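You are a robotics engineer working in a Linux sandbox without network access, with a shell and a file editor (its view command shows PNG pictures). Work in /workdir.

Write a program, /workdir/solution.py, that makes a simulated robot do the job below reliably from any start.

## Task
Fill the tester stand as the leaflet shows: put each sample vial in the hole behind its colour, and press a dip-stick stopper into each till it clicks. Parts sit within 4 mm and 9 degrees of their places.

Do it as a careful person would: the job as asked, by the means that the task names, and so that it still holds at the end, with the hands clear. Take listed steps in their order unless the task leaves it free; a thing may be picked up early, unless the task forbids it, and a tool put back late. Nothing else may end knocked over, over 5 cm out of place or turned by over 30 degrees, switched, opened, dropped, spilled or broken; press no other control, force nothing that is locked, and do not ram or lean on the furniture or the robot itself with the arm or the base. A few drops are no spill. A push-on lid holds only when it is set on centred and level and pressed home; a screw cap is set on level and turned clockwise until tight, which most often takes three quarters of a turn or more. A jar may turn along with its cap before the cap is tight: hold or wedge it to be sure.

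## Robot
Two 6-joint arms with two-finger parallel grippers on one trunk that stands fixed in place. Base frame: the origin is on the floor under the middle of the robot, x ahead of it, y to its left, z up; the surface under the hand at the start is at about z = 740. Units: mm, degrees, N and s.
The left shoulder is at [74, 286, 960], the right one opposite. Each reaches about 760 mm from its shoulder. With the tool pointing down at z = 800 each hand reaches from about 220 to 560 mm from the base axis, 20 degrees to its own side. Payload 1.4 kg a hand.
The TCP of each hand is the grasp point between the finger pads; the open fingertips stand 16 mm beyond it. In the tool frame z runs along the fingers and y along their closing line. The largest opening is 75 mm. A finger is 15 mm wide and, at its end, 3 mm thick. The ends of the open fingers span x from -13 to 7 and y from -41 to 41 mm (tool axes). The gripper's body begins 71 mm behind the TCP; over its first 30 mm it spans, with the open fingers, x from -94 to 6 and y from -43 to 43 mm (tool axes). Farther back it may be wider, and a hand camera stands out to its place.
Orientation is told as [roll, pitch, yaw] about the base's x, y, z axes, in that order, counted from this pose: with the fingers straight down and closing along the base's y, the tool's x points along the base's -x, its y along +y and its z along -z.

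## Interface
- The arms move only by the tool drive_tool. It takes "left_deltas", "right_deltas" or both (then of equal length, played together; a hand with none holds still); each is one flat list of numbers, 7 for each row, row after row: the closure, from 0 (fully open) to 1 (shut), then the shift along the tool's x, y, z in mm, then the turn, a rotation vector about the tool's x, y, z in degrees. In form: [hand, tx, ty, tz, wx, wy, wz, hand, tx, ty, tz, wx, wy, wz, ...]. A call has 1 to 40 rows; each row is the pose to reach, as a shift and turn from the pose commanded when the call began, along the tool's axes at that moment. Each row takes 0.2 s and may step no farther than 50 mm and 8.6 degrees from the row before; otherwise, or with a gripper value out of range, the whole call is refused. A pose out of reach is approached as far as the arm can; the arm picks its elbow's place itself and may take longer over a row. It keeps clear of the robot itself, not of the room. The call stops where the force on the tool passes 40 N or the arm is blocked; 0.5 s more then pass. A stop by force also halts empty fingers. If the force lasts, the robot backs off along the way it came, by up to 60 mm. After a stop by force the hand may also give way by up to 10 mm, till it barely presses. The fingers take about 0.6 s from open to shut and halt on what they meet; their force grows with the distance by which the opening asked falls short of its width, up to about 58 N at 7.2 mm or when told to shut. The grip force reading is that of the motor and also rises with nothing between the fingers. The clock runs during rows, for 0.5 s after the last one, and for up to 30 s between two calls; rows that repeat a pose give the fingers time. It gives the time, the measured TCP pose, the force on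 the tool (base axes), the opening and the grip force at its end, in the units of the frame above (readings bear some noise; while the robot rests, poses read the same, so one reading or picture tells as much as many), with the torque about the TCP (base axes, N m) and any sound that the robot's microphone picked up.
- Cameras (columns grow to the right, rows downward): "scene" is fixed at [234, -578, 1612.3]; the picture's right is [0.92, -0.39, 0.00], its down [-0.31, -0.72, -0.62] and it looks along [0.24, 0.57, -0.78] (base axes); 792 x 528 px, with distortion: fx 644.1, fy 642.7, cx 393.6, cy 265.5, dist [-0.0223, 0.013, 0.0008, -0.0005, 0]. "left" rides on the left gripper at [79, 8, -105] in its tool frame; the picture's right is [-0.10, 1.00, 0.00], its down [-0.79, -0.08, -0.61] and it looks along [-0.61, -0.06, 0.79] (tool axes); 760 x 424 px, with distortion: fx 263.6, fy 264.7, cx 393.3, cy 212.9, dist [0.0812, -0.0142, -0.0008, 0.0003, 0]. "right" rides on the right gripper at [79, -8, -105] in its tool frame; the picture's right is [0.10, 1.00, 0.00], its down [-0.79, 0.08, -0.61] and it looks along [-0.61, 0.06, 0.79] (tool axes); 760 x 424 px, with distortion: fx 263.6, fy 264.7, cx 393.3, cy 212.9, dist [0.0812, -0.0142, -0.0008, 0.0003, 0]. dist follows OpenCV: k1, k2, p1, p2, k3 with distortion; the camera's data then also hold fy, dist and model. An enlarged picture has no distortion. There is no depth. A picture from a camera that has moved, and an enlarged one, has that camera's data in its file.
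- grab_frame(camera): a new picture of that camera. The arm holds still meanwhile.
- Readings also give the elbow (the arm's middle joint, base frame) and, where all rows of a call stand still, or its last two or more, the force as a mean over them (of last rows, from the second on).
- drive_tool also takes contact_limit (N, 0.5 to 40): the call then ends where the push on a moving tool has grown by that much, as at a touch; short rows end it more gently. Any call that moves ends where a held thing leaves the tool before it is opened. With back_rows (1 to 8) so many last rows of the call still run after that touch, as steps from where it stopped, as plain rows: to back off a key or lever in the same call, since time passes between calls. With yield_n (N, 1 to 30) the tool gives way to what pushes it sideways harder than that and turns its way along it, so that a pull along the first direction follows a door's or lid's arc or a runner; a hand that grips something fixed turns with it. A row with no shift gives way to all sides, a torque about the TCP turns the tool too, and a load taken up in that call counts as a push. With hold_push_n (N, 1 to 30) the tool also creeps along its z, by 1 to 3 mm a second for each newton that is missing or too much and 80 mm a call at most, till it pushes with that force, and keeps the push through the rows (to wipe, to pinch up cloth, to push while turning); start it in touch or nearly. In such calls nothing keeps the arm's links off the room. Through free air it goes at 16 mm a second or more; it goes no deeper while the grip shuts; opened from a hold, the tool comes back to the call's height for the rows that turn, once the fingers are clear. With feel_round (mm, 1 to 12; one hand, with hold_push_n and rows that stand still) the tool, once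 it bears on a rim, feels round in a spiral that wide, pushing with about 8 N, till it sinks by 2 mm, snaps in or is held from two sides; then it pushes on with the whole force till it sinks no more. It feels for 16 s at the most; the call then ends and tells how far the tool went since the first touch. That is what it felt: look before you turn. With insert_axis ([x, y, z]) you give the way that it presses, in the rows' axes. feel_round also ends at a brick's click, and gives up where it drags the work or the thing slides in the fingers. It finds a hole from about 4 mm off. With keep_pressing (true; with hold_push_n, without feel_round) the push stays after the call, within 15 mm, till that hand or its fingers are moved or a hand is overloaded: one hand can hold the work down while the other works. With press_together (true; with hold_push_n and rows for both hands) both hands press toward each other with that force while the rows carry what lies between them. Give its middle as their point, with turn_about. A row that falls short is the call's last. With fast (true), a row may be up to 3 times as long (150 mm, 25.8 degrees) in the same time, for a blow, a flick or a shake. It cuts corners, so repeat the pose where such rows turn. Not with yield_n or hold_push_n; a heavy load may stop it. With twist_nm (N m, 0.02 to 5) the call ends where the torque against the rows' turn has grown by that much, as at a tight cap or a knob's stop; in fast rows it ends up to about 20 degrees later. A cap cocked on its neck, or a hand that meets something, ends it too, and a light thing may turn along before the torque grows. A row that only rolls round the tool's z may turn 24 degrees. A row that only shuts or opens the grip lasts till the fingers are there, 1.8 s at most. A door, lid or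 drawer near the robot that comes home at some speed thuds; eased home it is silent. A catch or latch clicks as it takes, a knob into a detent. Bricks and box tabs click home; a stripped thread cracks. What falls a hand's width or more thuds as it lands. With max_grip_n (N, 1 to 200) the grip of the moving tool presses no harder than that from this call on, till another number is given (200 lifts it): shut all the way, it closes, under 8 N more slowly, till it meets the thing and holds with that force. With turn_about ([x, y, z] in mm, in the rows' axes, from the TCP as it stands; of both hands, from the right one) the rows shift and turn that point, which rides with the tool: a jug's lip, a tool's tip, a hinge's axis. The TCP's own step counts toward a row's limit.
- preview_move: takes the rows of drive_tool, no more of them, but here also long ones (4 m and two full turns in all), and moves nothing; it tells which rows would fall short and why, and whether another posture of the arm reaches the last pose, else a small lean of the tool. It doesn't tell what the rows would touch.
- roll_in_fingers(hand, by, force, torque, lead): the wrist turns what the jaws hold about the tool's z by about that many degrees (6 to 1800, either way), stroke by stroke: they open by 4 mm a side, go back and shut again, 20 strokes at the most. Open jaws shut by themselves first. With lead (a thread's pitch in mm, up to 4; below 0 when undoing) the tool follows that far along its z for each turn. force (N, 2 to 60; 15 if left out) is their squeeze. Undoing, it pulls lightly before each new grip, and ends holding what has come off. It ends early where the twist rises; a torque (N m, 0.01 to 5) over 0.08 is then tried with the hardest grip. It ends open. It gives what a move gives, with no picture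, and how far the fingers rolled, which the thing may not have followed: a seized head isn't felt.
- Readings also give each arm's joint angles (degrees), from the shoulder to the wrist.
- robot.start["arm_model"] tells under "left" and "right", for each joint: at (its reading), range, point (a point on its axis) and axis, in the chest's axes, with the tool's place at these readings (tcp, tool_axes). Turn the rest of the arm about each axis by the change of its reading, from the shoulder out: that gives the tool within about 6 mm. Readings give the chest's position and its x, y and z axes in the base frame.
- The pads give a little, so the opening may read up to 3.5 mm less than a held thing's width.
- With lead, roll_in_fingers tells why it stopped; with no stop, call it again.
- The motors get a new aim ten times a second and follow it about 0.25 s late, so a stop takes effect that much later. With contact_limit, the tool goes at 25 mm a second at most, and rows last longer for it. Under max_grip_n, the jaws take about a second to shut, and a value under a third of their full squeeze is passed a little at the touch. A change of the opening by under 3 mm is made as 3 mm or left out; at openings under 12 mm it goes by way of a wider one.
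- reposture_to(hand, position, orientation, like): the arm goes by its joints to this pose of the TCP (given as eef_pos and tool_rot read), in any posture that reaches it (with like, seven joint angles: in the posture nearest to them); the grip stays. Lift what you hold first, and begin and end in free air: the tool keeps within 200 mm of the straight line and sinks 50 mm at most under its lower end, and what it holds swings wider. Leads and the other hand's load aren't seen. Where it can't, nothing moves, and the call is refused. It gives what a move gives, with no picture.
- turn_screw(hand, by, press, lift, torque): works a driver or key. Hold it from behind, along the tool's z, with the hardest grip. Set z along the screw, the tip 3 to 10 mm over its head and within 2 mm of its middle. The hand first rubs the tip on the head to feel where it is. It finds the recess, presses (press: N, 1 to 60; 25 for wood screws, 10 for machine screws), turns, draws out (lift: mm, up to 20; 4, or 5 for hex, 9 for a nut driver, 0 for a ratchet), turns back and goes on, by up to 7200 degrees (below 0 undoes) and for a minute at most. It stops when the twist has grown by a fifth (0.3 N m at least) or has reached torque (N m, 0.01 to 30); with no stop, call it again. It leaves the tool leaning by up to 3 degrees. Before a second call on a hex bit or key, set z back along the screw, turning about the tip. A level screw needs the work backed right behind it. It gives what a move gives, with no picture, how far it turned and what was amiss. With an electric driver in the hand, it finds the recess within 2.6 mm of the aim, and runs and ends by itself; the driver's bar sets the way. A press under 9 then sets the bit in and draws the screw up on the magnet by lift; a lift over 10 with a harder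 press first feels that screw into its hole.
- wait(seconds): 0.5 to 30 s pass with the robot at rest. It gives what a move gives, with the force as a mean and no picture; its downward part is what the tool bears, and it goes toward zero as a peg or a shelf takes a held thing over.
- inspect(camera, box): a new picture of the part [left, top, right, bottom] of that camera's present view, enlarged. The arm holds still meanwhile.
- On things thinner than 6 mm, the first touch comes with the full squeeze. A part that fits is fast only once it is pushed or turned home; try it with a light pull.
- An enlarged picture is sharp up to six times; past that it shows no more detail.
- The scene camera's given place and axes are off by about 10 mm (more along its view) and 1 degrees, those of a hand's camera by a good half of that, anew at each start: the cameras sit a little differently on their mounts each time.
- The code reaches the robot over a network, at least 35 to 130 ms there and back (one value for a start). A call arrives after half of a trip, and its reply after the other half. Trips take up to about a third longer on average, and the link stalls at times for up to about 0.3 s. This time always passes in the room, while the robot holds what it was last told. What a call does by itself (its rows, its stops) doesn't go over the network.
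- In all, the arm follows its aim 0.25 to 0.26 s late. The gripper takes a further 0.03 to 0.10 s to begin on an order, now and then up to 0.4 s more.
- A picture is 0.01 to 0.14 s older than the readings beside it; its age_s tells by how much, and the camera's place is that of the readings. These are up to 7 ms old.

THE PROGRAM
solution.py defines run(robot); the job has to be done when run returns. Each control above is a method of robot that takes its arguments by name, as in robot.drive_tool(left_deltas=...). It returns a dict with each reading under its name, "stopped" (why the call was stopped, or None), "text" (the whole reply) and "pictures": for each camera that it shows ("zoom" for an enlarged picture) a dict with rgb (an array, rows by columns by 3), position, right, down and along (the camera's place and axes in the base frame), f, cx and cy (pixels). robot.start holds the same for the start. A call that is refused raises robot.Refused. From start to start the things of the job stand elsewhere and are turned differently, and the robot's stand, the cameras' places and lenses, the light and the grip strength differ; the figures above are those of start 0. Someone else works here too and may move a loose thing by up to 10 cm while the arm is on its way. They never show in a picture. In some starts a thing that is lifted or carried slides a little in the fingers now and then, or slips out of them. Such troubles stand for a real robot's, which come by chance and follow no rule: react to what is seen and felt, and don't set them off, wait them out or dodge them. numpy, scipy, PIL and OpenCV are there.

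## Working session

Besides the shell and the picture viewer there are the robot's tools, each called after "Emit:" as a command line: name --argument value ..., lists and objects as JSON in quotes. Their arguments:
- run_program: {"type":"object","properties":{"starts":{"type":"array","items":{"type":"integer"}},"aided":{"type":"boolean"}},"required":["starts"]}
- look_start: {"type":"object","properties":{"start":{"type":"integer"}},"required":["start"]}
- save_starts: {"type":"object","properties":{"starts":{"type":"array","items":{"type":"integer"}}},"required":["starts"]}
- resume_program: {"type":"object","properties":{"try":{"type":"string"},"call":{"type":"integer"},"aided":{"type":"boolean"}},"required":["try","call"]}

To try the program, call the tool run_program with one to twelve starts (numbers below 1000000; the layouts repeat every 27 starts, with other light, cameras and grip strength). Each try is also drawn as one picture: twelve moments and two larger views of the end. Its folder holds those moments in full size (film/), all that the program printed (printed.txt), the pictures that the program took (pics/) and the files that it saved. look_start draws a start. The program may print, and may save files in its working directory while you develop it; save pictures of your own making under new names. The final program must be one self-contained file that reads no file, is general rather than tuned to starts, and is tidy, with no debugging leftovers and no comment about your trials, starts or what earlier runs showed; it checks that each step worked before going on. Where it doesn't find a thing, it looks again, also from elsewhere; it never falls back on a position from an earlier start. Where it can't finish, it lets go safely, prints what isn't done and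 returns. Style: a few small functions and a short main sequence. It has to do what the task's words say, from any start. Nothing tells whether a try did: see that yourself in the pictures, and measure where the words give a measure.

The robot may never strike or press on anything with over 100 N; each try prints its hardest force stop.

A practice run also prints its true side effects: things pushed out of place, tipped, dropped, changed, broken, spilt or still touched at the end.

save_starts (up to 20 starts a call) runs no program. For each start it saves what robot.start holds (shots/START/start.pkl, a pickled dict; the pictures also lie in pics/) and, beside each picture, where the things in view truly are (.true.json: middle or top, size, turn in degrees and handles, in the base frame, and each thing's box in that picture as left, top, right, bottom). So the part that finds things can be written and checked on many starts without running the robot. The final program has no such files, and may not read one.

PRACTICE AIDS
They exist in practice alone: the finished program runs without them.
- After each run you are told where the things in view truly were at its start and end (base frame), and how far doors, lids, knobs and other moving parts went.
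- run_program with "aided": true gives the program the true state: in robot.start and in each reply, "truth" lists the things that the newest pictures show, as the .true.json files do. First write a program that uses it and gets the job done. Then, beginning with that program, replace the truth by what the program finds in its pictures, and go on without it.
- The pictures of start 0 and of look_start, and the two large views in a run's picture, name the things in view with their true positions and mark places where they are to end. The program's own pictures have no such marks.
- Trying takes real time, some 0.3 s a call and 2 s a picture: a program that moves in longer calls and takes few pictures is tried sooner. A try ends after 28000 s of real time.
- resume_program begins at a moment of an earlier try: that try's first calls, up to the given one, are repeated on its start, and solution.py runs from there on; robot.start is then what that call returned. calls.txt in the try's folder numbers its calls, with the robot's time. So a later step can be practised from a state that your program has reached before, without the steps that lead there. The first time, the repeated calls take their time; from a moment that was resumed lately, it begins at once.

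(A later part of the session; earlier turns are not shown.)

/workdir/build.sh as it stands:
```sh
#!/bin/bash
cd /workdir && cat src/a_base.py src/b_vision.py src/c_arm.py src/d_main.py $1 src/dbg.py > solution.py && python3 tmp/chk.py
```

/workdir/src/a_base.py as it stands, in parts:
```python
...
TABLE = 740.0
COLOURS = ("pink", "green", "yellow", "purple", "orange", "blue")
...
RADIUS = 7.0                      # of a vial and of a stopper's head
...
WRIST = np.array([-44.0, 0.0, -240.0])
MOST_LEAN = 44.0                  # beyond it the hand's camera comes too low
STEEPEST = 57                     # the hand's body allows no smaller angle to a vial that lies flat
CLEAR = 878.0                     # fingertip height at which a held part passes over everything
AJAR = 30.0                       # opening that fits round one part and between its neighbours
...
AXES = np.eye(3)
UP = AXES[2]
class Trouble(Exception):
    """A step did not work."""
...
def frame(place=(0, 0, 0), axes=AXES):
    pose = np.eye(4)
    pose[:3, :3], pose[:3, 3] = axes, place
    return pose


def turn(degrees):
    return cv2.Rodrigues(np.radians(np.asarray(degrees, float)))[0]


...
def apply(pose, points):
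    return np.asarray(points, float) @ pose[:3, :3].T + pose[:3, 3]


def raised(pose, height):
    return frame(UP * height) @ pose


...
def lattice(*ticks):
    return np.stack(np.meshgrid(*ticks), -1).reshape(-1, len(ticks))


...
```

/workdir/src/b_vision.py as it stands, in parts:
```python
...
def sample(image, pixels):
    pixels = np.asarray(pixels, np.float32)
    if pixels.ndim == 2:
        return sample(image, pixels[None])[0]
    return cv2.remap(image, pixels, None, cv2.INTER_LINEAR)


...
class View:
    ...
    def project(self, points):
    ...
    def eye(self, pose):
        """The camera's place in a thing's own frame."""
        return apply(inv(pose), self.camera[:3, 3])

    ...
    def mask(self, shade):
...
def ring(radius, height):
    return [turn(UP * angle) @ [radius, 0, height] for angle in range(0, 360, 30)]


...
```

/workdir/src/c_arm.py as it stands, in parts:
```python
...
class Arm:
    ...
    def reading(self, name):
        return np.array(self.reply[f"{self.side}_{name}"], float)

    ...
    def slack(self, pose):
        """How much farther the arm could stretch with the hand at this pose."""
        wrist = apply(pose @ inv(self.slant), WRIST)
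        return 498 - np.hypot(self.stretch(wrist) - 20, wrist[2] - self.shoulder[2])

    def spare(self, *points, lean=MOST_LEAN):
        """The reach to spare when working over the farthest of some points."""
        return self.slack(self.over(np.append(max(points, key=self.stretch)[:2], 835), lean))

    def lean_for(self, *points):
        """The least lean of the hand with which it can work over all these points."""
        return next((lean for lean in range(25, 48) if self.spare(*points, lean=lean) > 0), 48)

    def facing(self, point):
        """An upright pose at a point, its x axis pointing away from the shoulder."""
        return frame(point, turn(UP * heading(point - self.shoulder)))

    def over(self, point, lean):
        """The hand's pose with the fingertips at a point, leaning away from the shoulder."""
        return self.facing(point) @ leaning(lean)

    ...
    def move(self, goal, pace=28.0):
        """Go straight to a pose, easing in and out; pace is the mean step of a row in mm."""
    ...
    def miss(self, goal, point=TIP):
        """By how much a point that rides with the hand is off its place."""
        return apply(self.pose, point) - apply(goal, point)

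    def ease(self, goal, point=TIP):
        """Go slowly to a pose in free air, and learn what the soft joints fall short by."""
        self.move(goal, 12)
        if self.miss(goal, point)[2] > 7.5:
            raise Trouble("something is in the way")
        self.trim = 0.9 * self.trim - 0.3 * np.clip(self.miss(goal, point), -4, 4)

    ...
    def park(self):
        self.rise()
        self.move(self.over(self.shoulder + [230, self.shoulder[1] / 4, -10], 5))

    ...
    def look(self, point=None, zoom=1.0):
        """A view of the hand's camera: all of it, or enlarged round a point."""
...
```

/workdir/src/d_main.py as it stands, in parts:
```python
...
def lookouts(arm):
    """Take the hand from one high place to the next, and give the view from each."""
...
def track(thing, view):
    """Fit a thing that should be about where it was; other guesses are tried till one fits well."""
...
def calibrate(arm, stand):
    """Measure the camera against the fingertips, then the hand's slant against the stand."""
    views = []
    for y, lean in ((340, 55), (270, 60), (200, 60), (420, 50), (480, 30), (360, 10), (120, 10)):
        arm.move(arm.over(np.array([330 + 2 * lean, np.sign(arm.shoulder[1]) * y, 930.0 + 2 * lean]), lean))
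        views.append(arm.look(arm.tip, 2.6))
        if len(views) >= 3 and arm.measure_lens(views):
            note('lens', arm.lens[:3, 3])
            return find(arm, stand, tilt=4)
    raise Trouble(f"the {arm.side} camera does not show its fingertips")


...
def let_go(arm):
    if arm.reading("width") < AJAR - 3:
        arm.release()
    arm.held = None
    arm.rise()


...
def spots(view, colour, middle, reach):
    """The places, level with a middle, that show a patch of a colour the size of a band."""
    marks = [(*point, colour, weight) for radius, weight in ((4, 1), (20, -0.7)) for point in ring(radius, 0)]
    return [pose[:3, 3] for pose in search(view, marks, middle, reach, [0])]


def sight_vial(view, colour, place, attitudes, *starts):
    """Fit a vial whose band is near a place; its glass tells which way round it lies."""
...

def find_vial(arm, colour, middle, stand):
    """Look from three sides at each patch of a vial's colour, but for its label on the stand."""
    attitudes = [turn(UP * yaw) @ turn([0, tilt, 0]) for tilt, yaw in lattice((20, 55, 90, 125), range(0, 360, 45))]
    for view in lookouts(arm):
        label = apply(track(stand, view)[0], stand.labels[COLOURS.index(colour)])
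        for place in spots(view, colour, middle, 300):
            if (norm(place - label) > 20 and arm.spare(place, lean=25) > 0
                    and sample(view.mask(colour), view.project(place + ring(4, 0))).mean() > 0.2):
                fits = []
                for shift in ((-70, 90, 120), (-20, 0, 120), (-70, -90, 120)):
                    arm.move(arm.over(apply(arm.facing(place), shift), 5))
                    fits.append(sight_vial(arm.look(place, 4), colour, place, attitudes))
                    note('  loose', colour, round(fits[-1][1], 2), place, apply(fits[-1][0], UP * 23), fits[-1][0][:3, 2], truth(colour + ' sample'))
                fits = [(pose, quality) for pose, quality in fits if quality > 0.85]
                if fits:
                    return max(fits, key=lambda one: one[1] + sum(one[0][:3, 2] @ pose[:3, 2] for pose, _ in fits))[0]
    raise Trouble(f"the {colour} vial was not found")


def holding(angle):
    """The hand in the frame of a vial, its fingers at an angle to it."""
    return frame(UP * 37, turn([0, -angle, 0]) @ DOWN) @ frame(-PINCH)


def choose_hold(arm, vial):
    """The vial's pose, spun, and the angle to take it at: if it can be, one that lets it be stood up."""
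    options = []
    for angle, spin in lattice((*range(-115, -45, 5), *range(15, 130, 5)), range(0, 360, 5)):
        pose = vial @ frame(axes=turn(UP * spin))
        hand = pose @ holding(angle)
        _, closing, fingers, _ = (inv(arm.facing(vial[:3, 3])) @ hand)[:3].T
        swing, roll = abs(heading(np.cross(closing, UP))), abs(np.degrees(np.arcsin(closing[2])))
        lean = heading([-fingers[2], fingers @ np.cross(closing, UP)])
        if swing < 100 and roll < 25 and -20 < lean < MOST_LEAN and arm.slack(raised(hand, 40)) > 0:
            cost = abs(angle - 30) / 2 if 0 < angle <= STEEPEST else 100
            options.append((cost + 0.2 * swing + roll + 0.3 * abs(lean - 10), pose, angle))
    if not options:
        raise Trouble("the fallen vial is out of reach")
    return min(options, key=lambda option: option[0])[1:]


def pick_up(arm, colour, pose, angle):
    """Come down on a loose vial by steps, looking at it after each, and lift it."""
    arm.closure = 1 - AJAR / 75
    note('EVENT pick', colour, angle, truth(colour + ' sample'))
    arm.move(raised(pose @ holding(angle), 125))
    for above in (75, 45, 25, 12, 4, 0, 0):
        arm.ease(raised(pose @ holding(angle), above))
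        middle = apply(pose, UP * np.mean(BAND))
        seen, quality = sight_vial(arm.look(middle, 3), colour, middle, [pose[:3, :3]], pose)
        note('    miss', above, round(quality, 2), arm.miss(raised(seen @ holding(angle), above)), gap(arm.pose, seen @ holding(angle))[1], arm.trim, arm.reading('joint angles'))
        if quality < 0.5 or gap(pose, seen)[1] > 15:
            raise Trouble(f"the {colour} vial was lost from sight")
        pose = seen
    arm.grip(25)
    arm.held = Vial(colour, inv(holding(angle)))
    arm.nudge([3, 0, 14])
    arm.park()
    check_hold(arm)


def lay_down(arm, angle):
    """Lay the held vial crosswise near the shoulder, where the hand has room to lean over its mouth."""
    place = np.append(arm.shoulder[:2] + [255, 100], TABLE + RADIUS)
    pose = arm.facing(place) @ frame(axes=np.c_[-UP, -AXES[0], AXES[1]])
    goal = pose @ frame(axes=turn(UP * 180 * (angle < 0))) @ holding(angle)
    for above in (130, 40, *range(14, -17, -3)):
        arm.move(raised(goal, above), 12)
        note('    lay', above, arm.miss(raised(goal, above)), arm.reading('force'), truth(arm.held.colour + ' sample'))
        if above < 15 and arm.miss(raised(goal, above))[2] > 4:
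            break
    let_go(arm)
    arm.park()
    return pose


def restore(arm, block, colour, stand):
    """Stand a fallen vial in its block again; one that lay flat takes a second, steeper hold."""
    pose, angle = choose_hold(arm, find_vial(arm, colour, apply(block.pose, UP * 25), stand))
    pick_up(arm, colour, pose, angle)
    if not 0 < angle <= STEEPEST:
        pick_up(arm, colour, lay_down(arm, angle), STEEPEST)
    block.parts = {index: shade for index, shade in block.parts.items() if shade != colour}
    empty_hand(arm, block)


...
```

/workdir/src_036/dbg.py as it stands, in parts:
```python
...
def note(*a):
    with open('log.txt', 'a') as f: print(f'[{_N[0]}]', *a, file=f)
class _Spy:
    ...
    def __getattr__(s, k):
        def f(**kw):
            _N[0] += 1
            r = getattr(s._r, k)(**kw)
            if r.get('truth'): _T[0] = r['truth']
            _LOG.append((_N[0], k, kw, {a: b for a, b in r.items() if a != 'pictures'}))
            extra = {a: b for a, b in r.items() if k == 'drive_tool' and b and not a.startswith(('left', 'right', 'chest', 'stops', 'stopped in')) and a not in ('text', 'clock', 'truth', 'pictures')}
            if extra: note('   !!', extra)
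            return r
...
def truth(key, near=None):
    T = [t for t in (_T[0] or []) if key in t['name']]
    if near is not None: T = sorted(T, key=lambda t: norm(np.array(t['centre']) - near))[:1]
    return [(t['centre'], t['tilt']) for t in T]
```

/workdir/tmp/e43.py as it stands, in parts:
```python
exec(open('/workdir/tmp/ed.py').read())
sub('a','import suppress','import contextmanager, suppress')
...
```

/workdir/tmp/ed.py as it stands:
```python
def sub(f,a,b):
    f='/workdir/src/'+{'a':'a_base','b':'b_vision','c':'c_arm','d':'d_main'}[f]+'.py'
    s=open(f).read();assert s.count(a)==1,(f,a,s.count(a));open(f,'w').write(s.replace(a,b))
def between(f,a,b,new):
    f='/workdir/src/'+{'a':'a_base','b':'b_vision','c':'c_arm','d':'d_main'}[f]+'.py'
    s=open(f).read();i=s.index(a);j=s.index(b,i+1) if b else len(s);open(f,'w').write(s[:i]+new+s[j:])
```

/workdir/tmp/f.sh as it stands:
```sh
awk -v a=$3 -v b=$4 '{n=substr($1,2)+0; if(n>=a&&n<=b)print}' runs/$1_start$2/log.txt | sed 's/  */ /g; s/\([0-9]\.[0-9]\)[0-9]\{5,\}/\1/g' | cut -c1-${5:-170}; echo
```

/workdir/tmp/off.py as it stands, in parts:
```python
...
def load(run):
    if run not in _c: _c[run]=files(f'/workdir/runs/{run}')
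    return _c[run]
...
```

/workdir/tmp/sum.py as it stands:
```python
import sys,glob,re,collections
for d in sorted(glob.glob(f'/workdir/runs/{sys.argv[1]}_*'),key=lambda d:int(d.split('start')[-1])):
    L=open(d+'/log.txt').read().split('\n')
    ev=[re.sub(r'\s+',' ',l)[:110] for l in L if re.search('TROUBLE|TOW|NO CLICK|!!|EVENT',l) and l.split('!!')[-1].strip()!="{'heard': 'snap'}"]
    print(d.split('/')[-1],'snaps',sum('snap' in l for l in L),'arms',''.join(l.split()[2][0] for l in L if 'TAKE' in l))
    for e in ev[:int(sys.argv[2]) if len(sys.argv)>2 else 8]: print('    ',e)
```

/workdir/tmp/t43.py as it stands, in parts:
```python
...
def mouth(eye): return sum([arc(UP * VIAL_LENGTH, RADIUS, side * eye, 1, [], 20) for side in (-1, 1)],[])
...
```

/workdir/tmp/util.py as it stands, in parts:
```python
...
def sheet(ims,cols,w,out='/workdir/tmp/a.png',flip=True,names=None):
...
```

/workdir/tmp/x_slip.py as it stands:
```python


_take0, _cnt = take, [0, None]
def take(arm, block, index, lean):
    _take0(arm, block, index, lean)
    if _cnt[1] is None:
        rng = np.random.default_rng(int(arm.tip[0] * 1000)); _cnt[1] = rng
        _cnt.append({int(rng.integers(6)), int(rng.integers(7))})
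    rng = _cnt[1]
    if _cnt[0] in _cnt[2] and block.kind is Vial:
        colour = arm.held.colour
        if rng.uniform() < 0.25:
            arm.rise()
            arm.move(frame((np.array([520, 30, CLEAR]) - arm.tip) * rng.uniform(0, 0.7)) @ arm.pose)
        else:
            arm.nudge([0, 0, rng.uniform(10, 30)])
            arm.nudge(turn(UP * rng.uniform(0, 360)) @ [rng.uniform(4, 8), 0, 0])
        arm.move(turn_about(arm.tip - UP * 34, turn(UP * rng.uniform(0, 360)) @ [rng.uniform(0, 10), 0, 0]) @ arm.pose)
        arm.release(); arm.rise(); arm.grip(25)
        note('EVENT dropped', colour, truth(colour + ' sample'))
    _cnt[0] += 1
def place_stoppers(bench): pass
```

```bash
cd /workdir && python3 tmp/sum.py 040 40 | grep -v "EVENT slip"; tail -qn1 runs/040*/printed.txt
```

```text
040_start0 snaps 0 arms llllllll
     [31] TOW left 2 [-0.3 0.9 0. ] 30
     [72] EVENT dropped pink [([515.0, 172.0, 766.0], 62)]
     [73] TROUBLE the part is not in the fingers
     [73] TROUBLE fill the part is not in the fingers
     [76] EVENT vial 0 0.0 [0. 0. 0.]
     [78] EVENT vial 0 0.0 [0. 0. 0.]
     [217] EVENT dropped blue [([476.0, 165.0, 768.0], 0)]
     [218] TROUBLE the part is not in the fingers
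     [218] TROUBLE fill the part is not in the fingers
     [221] EVENT vial 5 0.0 [0. 0. 0.]
     [223] EVENT vial 5 0.0 [0. 0. 0.]
     [231] EVENT pick pink 100 [([511.0, 168.0, 763.0], 90)]
     [265] EVENT pick pink 57 [([306.0, 414.0, 747.0], 90)]
     [266] !! {'stopped': 'stopped in row 11 (left hand): the arm was blocked; the commanded pose is now the measur
     [267] !! {'stopped': 'stopped in row 8 (left hand): the arm was blocked (forearm on something outside); the co
     [267] TROUBLE fill something is in the way
     [268] !! {'hardest press of base, trunk or arm so far': '38 N'}
     [270] !! {'hardest press of base, trunk or arm so far': '38 N'}
     [272] !! {'hardest press of base, trunk or arm so far': '38 N'}
     [274] !! {'hardest press of base, trunk or arm so far': '38 N'}
     [275] EVENT pick blue 30 [([473.0, 165.0, 768.0], 0)]
     [276] !! {'hardest press of base, trunk or arm so far': '38 N'}
     [277] !! {'hardest press of base, trunk or arm so far': '38 N'}
     [279] !! {'hardest press of base, trunk or arm so far': '38 N'}
     [281] !! {'hardest press of base, trunk or arm so far': '38 N'}
     [283] !! {'hardest press of base, trunk or arm so far': '38 N'}
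     [285] !! {'hardest press of base, trunk or arm so far': '38 N'}
     [287] !! {'hardest press of base, trunk or arm so far': '38 N'}
     [289] !! {'hardest press of base, trunk or arm so far': '38 N'}
     [291] !! {'hardest press of base, trunk or arm so far': '38 N'}
     [292] !! {'hardest press of base, trunk or arm so far': '38 N'}
     [293] !! {'hardest press of base, trunk or arm so far': '38 N'}
     [294] !! {'hardest press of base, trunk or arm so far': '38 N'}
     [295] !! {'hardest press of base, trunk or arm so far': '38 N'}
     [296] !! {'hardest press of base, trunk or arm so far': '38 N'}
     [299] !! {'hardest press of base, trunk or arm so far': '38 N'}
     [301] !! {'hardest press of base, trunk or arm so far': '38 N'}
     [303] !! {'hardest press of base, trunk or arm so far': '38 N'}
     [305] !! {'hardest press of base, trunk or arm so far': '38 N'}
040_start3 snaps 0 arms rlllllr
     [52] EVENT dropped blue [([491.0, 102.0, 779.0], 0)]
     [53] TROUBLE the part is not in the fingers
     [53] TROUBLE fill the part is not in the fingers
     [56] EVENT vial 5 0.0 [0. 0. 0.]
     [58] EVENT vial 5 0.0 [0. 0. 0.]
     [173] EVENT dropped green [([485.0, 26.0, 747.0], 90)]
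     [174] TROUBLE the part is not in the fingers
     [174] TROUBLE fill the part is not in the fingers
     [177] EVENT vial 1 0.26 [0.7 0.1 6.3]
     [179] EVENT vial 1 0.0 [0. 0. 0.]
     [223] EVENT pick green -80 [([485.0, 26.0, 747.0], 90)]
     [244] !! {'stopped': 'stopped in row 16 (left hand): the force on the tool passed its limit at 47 N (the readi
     [245] !! {'stopped': 'stopped in row 8 (left hand): the force on the tool passed its limit at 42 N (the readin
     [246] !! {'stopped': 'stopped in row 7 (left hand): the force on the tool passed its limit at 47 N (the readin
     [247] !! {'heard': 'thud'}
     [249] EVENT pick green 57 [([273.0, 367.0, 747.0], 90)]
     [250] !! {'stopped': 'stopped in row 12 (left hand): the arm was blocked (forearm on something outside); the c
     [251] !! {'stopped': 'stopped in row 5 (left hand): the arm was blocked (forearm on something outside); the co
     [251] TROUBLE fill something is in the way
     [252] !! {'hardest press of base, trunk or arm so far': '45 N'}
     [254] !! {'hardest press of base, trunk or arm so far': '45 N'}
     [256] !! {'hardest press of base, trunk or arm so far': '45 N'}
     [258] !! {'hardest press of base, trunk or arm so far': '45 N'}
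     [259] EVENT pick blue 30 [([489.0, 103.0, 779.0], 0)]
     [260] !! {'hardest press of base, trunk or arm so far': '45 N'}
     [261] !! {'hardest press of base, trunk or arm so far': '45 N'}
     [263] !! {'hardest press of base, trunk or arm so far': '45 N'}
     [265] !! {'hardest press of base, trunk or arm so far': '45 N'}
     [267] !! {'hardest press of base, trunk or arm so far': '45 N'}
     [269] !! {'hardest press of base, trunk or arm so far': '45 N'}
     [271] !! {'hardest press of base, trunk or arm so far': '45 N'}
     [273] !! {'hardest press of base, trunk or arm so far': '45 N'}
     [275] !! {'hardest press of base, trunk or arm so far': '45 N'}
     [276] !! {'hardest press of base, trunk or arm so far': '45 N'}
     [277] !! {'hardest press of base, trunk or arm so far': '45 N'}
     [278] !! {'hardest press of base, trunk or arm so far': '45 N'}
     [279] !! {'hardest press of base, trunk or arm so far': '45 N'}
     [280] !! {'hardest press of base, trunk or arm so far': '45 N'}
040_start10 snaps 0 arms rllllllr
     [26] TOW left 3 [-1. -0.2 0. ] 20
     [68] EVENT dropped blue [([408.0, 227.0, 779.0], 0)]
     [69] TROUBLE the part is not in the fingers
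     [69] TROUBLE fill the part is not in the fingers
     [72] EVENT vial 5 0.0 [0. 0. 0.]
     [74] EVENT vial 5 0.0 [0. 0. 0.]
     [210] EVENT dropped pink [([442.0, 188.0, 763.0], 90)]
     [211] TROUBLE the part is not in the fingers
     [211] TROUBLE fill the part is not in the fingers
     [214] EVENT vial 0 0.0 [0. 0. 0.]
     [216] EVENT vial 0 0.0 [0. 0. 0.]
     [224] EVENT pick pink -80 [([442.0, 188.0, 763.0], 90)]
     [258] EVENT pick pink 57 [([306.0, 425.0, 747.0], 90)]
     [331] EVENT pick blue 30 [([411.0, 225.0, 779.0], 0)]
     [414] EVENT vial 5 0.83 [ 0.9 0.4 -1.5]
040_start13 snaps 0 arms rllllll
     [62] EVENT vial 5 0.87 [ 1. -0. -1.]
     [146] EVENT dropped yellow [([554.0, 116.0, 779.0], 0)]
     [147] TROUBLE the part is not in the fingers
     [147] TROUBLE fill the part is not in the fingers
     [150] EVENT vial 2 0.0 [0. 0. 0.]
     [152] EVENT vial 2 0.0 [0. 0. 0.]
     [171] EVENT dropped green [([576.0, 56.0, 779.0], 0)]
     [172] TROUBLE the part is not in the fingers
     [172] TROUBLE fill the part is not in the fingers
     [175] EVENT vial 1 0.0 [0. 0. 0.]
     [177] EVENT vial 1 0.0 [0. 0. 0.]
     [217] TROUBLE fill the green vial was not found
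     [225] EVENT pick yellow 30 [([555.0, 116.0, 779.0], 0)]
     [310] TROUBLE fill the green vial was not found
     [322] TROUBLE fill the green vial was not found
     [334] TROUBLE fill the green vial was not found
040_start20 snaps 0 arms llllll
     [50] EVENT dropped blue [([359.0, 156.0, 763.0], 90)]
     [51] TROUBLE the part is not in the fingers
     [51] TROUBLE fill the part is not in the fingers
     [54] EVENT vial 5 0.0 [0. 0. 0.]
     [56] EVENT vial 5 0.0 [0. 0. 0.]
     [191] EVENT dropped pink [([401.0, 167.0, 763.0], 90)]
     [192] TROUBLE the part is not in the fingers
     [192] TROUBLE fill the part is not in the fingers
     [195] EVENT vial 0 0.0 [0. 0. 0.]
     [197] EVENT vial 0 0.0 [0. 0. 0.]
     [205] EVENT pick pink -80 [([401.0, 167.0, 763.0], 90)]
     [239] EVENT pick pink 57 [([308.0, 412.0, 747.0], 90)]
     [240] !! {'stopped': 'stopped in row 20 (left hand): the arm was blocked (forearm on something outside); the c
     [241] !! {'stopped': 'stopped in row 5 (left hand): the arm was blocked (forearm on something outside); the co
     [241] TROUBLE fill something is in the way
     [249] EVENT pick blue -80 [([360.0, 156.0, 763.0], 90)]
     [278] EVENT pick blue 57 [([325.0, 420.0, 747.0], 90)]
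     [279] !! {'stopped': 'stopped in row 15 (left hand): the arm was blocked; the commanded pose is now the measur
     [280] !! {'stopped': 'stopped in row 4 (left hand): the arm was blocked; the commanded pose is now the measure
     [280] TROUBLE fill something is in the way
     [304] EVENT pick pink -80 [([307.0, 412.0, 747.0], 90)]
     [314] TROUBLE fill something is in the way
     [334] EVENT pick blue -80 [([325.0, 420.0, 747.0], 90)]
     [365] EVENT pick blue 57 [([322.0, 422.0, 747.0], 90)]
     [366] !! {'stopped': 'stopped in row 15 (left hand): the arm was blocked; the commanded pose is now the measur
     [367] !! {'stopped': 'stopped in row 5 (left hand): the arm was blocked; the commanded pose is now the measure
     [367] TROUBLE fill something is in the way
     [391] EVENT pick pink -75 [([298.0, 401.0, 747.0], 90)]
     [420] EVENT pick pink 57 [([303.0, 405.0, 747.0], 90)]
     [421] !! {'stopped': 'stopped in row 21 (left hand): the arm was blocked (forearm on something outside); the c
     [422] !! {'stopped': 'stopped in row 5 (left hand): the arm was blocked; the commanded pose is now the measure
     [422] TROUBLE fill something is in the way
     [440] EVENT pick blue -75 [([326.0, 425.0, 747.0], 90)]
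     [474] EVENT pick blue 57 [([313.0, 415.0, 747.0], 90)]
     [475] !! {'stopped': 'stopped in row 19 (left hand): the arm was blocked (forearm on something outside); the c
     [476] !! {'stopped': 'stopped in row 5 (left hand): the arm was blocked (forearm on something outside); the co
     [476] TROUBLE fill something is in the way
     [477] !! {'hardest press of base, trunk or arm so far': '36 N'}
     [479] !! {'hardest press of base, trunk or arm so far': '36 N'}
     [481] !! {'hardest press of base, trunk or arm so far': '36 N'}
040_start412345 snaps 0 arms llllllll
     [135] EVENT dropped yellow [([480.0, 299.0, 779.0], 0)]
     [136] TROUBLE the part is not in the fingers
     [136] TROUBLE fill the part is not in the fingers
     [139] EVENT vial 2 0.0 [0. 0. 0.]
     [141] EVENT vial 2 0.0 [0. 0. 0.]
     [160] EVENT dropped green [([484.0, 212.0, 763.0], 90)]
     [161] TROUBLE the part is not in the fingers
     [161] TROUBLE fill the part is not in the fingers
     [164] EVENT vial 1 0.0 [0. 0. 0.]
     [166] EVENT vial 1 0.0 [0. 0. 0.]
     [202] EVENT pick green 100 [([485.0, 212.0, 763.0], 90)]
     [236] EVENT pick green 57 [([314.0, 417.0, 747.0], 90)]
     [305] EVENT pick yellow 30 [([481.0, 299.0, 779.0], 0)]
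Not done: these stoppers are not in place: white, white, white, white, white, white.
Not done: these stoppers are not in place: white, white, white, white, white, white.
Not done: these stoppers are not in place: white, white, white, white, white, white.
Not done: these stoppers are not in place: white, white, white, white, white, white.
Not done: these stoppers are not in place: white, white, white, white, white, white.
Not done: these stoppers are not in place: white, white, white, white, white, white.
```

```bash
cd /workdir && sed -i "s/'chest', 'stops', 'stopped in'/'chest', 'stops', 'stopped in', 'hardest'/" src/dbg.py; f(){ sh tmp/f.sh 040 $@ | grep -v hardest; }; f 3 238 251; f 13 204 217; python3 - <<'EOF'
import sys;sys.path.insert(0,'/workdir/tmp')
from pics import *
import glob
ims=[];names=[]
for s in (0,3,20,1,13,5):
    for c in ('scene','left'):
        f=glob.glob(f'/workdir/shots/{s}/pics/*{c}.png')[0];ims.append(cv2.resize(cv2.imread(f)[...,::-1],(760,480)));names.append(f'{s} {c}')
sheet(ims,4,450,names=names)
EOF
```

```text
[238] miss 0 0.83 [ 0.5 -0.7 2.4] 0.5 [-1.2 0.9 -3.5] [ 33.5 63. 0. 58. 54. 100.5 72.5]
[244] !! {'stopped': 'stopped in row 16 (left hand): the force on the tool passed its limit at 47 N (the readings are from after the stop); the commanded pose is now the 
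[244] lay 130 [-45.6 -56.3 30.6] [-0.7 -1.6 0.3] [([269.0, 370.0, 909.0], 89)]
[245] !! {'stopped': 'stopped in row 8 (left hand): the force on the tool passed its limit at 42 N (the readings are from after the stop); the commanded pose is now the m
[245] lay 40 [-51.5 -63.7 87.6] [-2.1 -1.1 -2.2] [([262.0, 362.0, 876.0], 89)]
[246] !! {'stopped': 'stopped in row 7 (left hand): the force on the tool passed its limit at 47 N (the readings are from after the stop); the commanded pose is now the m
[246] lay 14 [-45.9 -64.4 79.5] [ 1.1 1.9 -6.5] [([266.0, 360.0, 843.0], 90)]
[247] !! {'heard': 'thud'}
[249] EVENT pick green 57 [([273.0, 367.0, 747.0], 90)]
[251] TROUBLE fill something is in the way

[205] fit left tester stand 0.9 [533.2 -54.3 737.6] [0.5 1.5 0.8] [-0. 0. 0.] -10.8 tip [445.8 -25.2 865.9]
[205] vial 0 0.89 [-0. 0.2 -1.3]
[217] TROUBLE fill the green vial was not found
```

View /workdir/tmp/a.png

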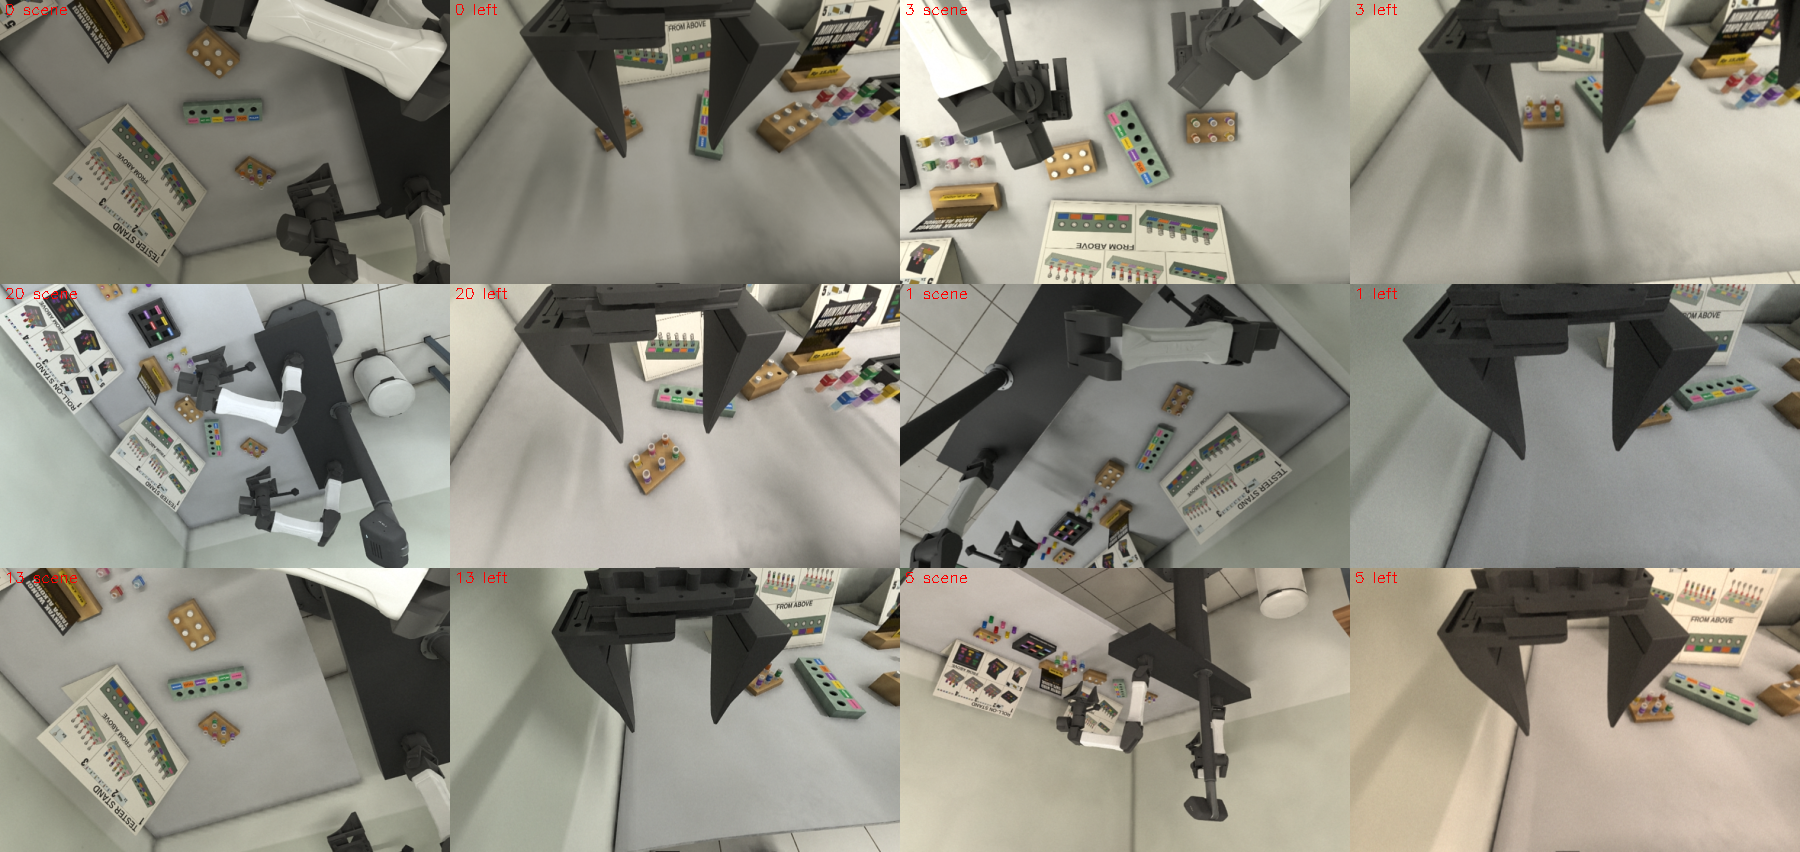

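```bash
cd /workdir && grep -h "lens" runs/03[0-4]*/log.txt | awk '{print $1}' | sort | uniq -c | sort -rn | head -12 | tr '\n' ' '; cat > tmp/t44.py <<'EOF'
import json,glob,collections
out=collections.Counter()
for s in range(27):
    T={}
    for f in glob.glob(f'/workdir/shots/{s}/**/*.true.json',recursive=True):
        d=json.load(open(f))
        for t in (d if isinstance(d,list) else d.get('things',[])): T[t['name']]=t
    t=T.get('blue roll-on bottle')
    if t: out[tuple(t['centre'][:2])]+=1
print(sorted(out.items()))
EOF
python3 tmp/t44.py
cat > tmp/e44.py <<'EOF'
exec(open('/workdir/tmp/ed.py').read())
sub('a','CLEAR = 878.0 ','SIDE = 385.0                      # the hands stay this near the middle, clear of walls\nCLEAR = 878.0 ')
sub('c','self.shoulder[1] / 4','self.shoulder[1] / 5')
sub('d','(420, 50), (480, 30), (360, 10), (120, 10)','(130, 50), (240, 20), (340, 10), (120, 10)')
between('d','def find_vial','def holding','''def patches(arm, colour, middle, stand):
    """The patches of a colour that lie within reach, but for its label on the stand."""
    for view in lookouts(arm):
        label = apply(track(stand, view)[0], stand.labels[COLOURS.index(colour)])
        for place in spots(view, colour, middle, 300):
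            shown = sample(view.mask(colour), view.project(place + ring(4, 0))).mean()
            if shown > 0.2 and norm(place - label) > 20 and place[1] < SIDE and arm.spare(place, lean=36) > 0:
                yield place


def find_vial(arm, colour, middle, stand):
    """Look from three sides at one patch after another; gives the pose that most views agree on."""
    attitudes = [turn(UP * yaw) @ turn([0, tilt, 0]) for tilt, yaw in lattice((20, 55, 90, 125), range(0, 360, 45))]
    for place in patches(arm, colour, middle, stand):
        fits = []
        for shift in ((-130, 0, 120), (-60, -110, 120), (-40, 0, 120)):
            arm.move(arm.over(apply(arm.facing(place), shift), arm.lean_for(place) - 15))
            fits.append(sight_vial(arm.look(place, 3.5), colour, place, attitudes))
            note('  loose', colour, round(fits[-1][1], 2), place, apply(fits[-1][0], UP * 23), fits[-1][0][:3, 2], truth(colour + ' sample'))
        fits = [(pose, quality) for pose, quality in fits if quality > 0.85]
        if fits:
            return max(fits, key=lambda one: one[1] + sum(one[0][:3, 2] @ pose[:3, 2] for pose, _ in fits))[0]
    raise Trouble(f"the {colour} vial was not found")


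''')
sub('d','''        if swing < 100 and roll < 25 and -20 < lean < MOST_LEAN and arm.slack(raised(hand, 40)) > 0:
''','''        room = arm.slack(raised(hand, 40)) > 0 and apply(hand, [WRIST, arm.lens[:3, 3]])[:, 1].max() < SIDE
        if room and swing < 100 and roll < 25 and -20 < lean < MOST_LEAN:
''')
between('d','def lay_down','def restore','''def lay_down(arm, angle):
    """Lay the held vial along the near edge of the table, where the hand can lean over its mouth."""
    pose = frame([*(arm.shoulder[:2] + [200, -40]), TABLE + RADIUS], np.c_[-UP, AXES[0], -AXES[1]])
    goal = pose @ frame(axes=turn(UP * 180 * (angle < 0))) @ holding(angle)
    for above in (130, 60, 25):
        arm.ease(raised(goal, above))
    for above in range(14, -17, -3):
        arm.move(raised(goal, above), 12)
        note('    lay', above, arm.miss(raised(goal, above)), arm.reading('force'), truth(arm.held.colour + ' sample'))
        if arm.miss(raised(goal, above))[2] > 4:
            break
    let_go(arm)
    arm.park()
    return pose


''')
sub('d','''    arm.move(raised(pose @ holding(angle), 125))
''','''    arm.ease(raised(pose @ holding(angle), 125))
''')
EOF
python3 tmp/e44.py; ./build.sh tmp/x_slip.py; python3 -c "
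import numpy as np;A=np.eye(3);print(np.linalg.det(np.c_[-A[2],A[0],-A[1]]))"
sed -i "s/re.search('TROUBLE|TOW|NO CLICK|!!|EVENT',l)/re.search('TROUBLE|TOW|NO CLICK|!!|EVENT',l) and not re.search(r'EVENT vial . 0.0 |EVENT slip|not in the fingers',l)/" tmp/sum.py
```

```text
     43 [7]      33 [20]       7 [25]       2 [30]       1 [40] [((445.0, -398.0), 4), ((445.0, -348.0), 7), ((445.0, -298.0), 1), ((495.0, -448.0), 1), ((495.0, -398.0), 2), ((495.0, -298.0), 3), ((545.0, -398.0), 1), ((545.0, -298.0), 1), ((595.0, -298.0), 1)]
1.0
```

```bash
cd /workdir && ls && cat build.sh final.sh && wc -l src/*.py && cat tmp/x_slip.py
```

```text
build.sh
final.sh
pics
runs
shots
solution.py
solution_036.py
src
src_023
src_031
src_034
src_036
start0
tmp
#!/bin/bash
cd /workdir && cat src/a_base.py src/b_vision.py src/c_arm.py src/d_main.py $1 src/dbg.py > solution.py && python3 tmp/chk.py
#!/bin/bash
cd /workdir && cat src/a_base.py src/b_vision.py src/c_arm.py src/d_main.py | grep -v '^ *note(' | grep -v '^ *rest = arm.read$' > solution.py && python3 tmp/chk.py 1
  107 src/a_base.py
  423 src/b_vision.py
  188 src/c_arm.py
  551 src/d_main.py
   40 src/dbg.py
 1309 total


_take0, _cnt = take, [0, None]
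def take(arm, block, index, lean):
    _take0(arm, block, index, lean)
    if _cnt[1] is None:
        rng = np.random.default_rng(int(arm.tip[0] * 1000)); _cnt[1] = rng
        _cnt.append({int(rng.integers(6)), int(rng.integers(7))})
    rng = _cnt[1]
    if _cnt[0] in _cnt[2] and block.kind is Vial:
        colour = arm.held.colour
        if rng.uniform() < 0.25:
            arm.rise()
            arm.move(frame((np.array([520, 30, CLEAR]) - arm.tip) * rng.uniform(0, 0.7)) @ arm.pose)
        else:
            arm.nudge([0, 0, rng.uniform(10, 30)])
            arm.nudge(turn(UP * rng.uniform(0, 360)) @ [rng.uniform(4, 8), 0, 0])
        arm.move(turn_about(arm.tip - UP * 34, turn(UP * rng.uniform(0, 360)) @ [rng.uniform(0, 10), 0, 0]) @ arm.pose)
        arm.release(); arm.rise(); arm.grip(25)
        note('EVENT dropped', colour, truth(colour + ' sample'))
    _cnt[0] += 1
def place_stoppers(bench): pass
```

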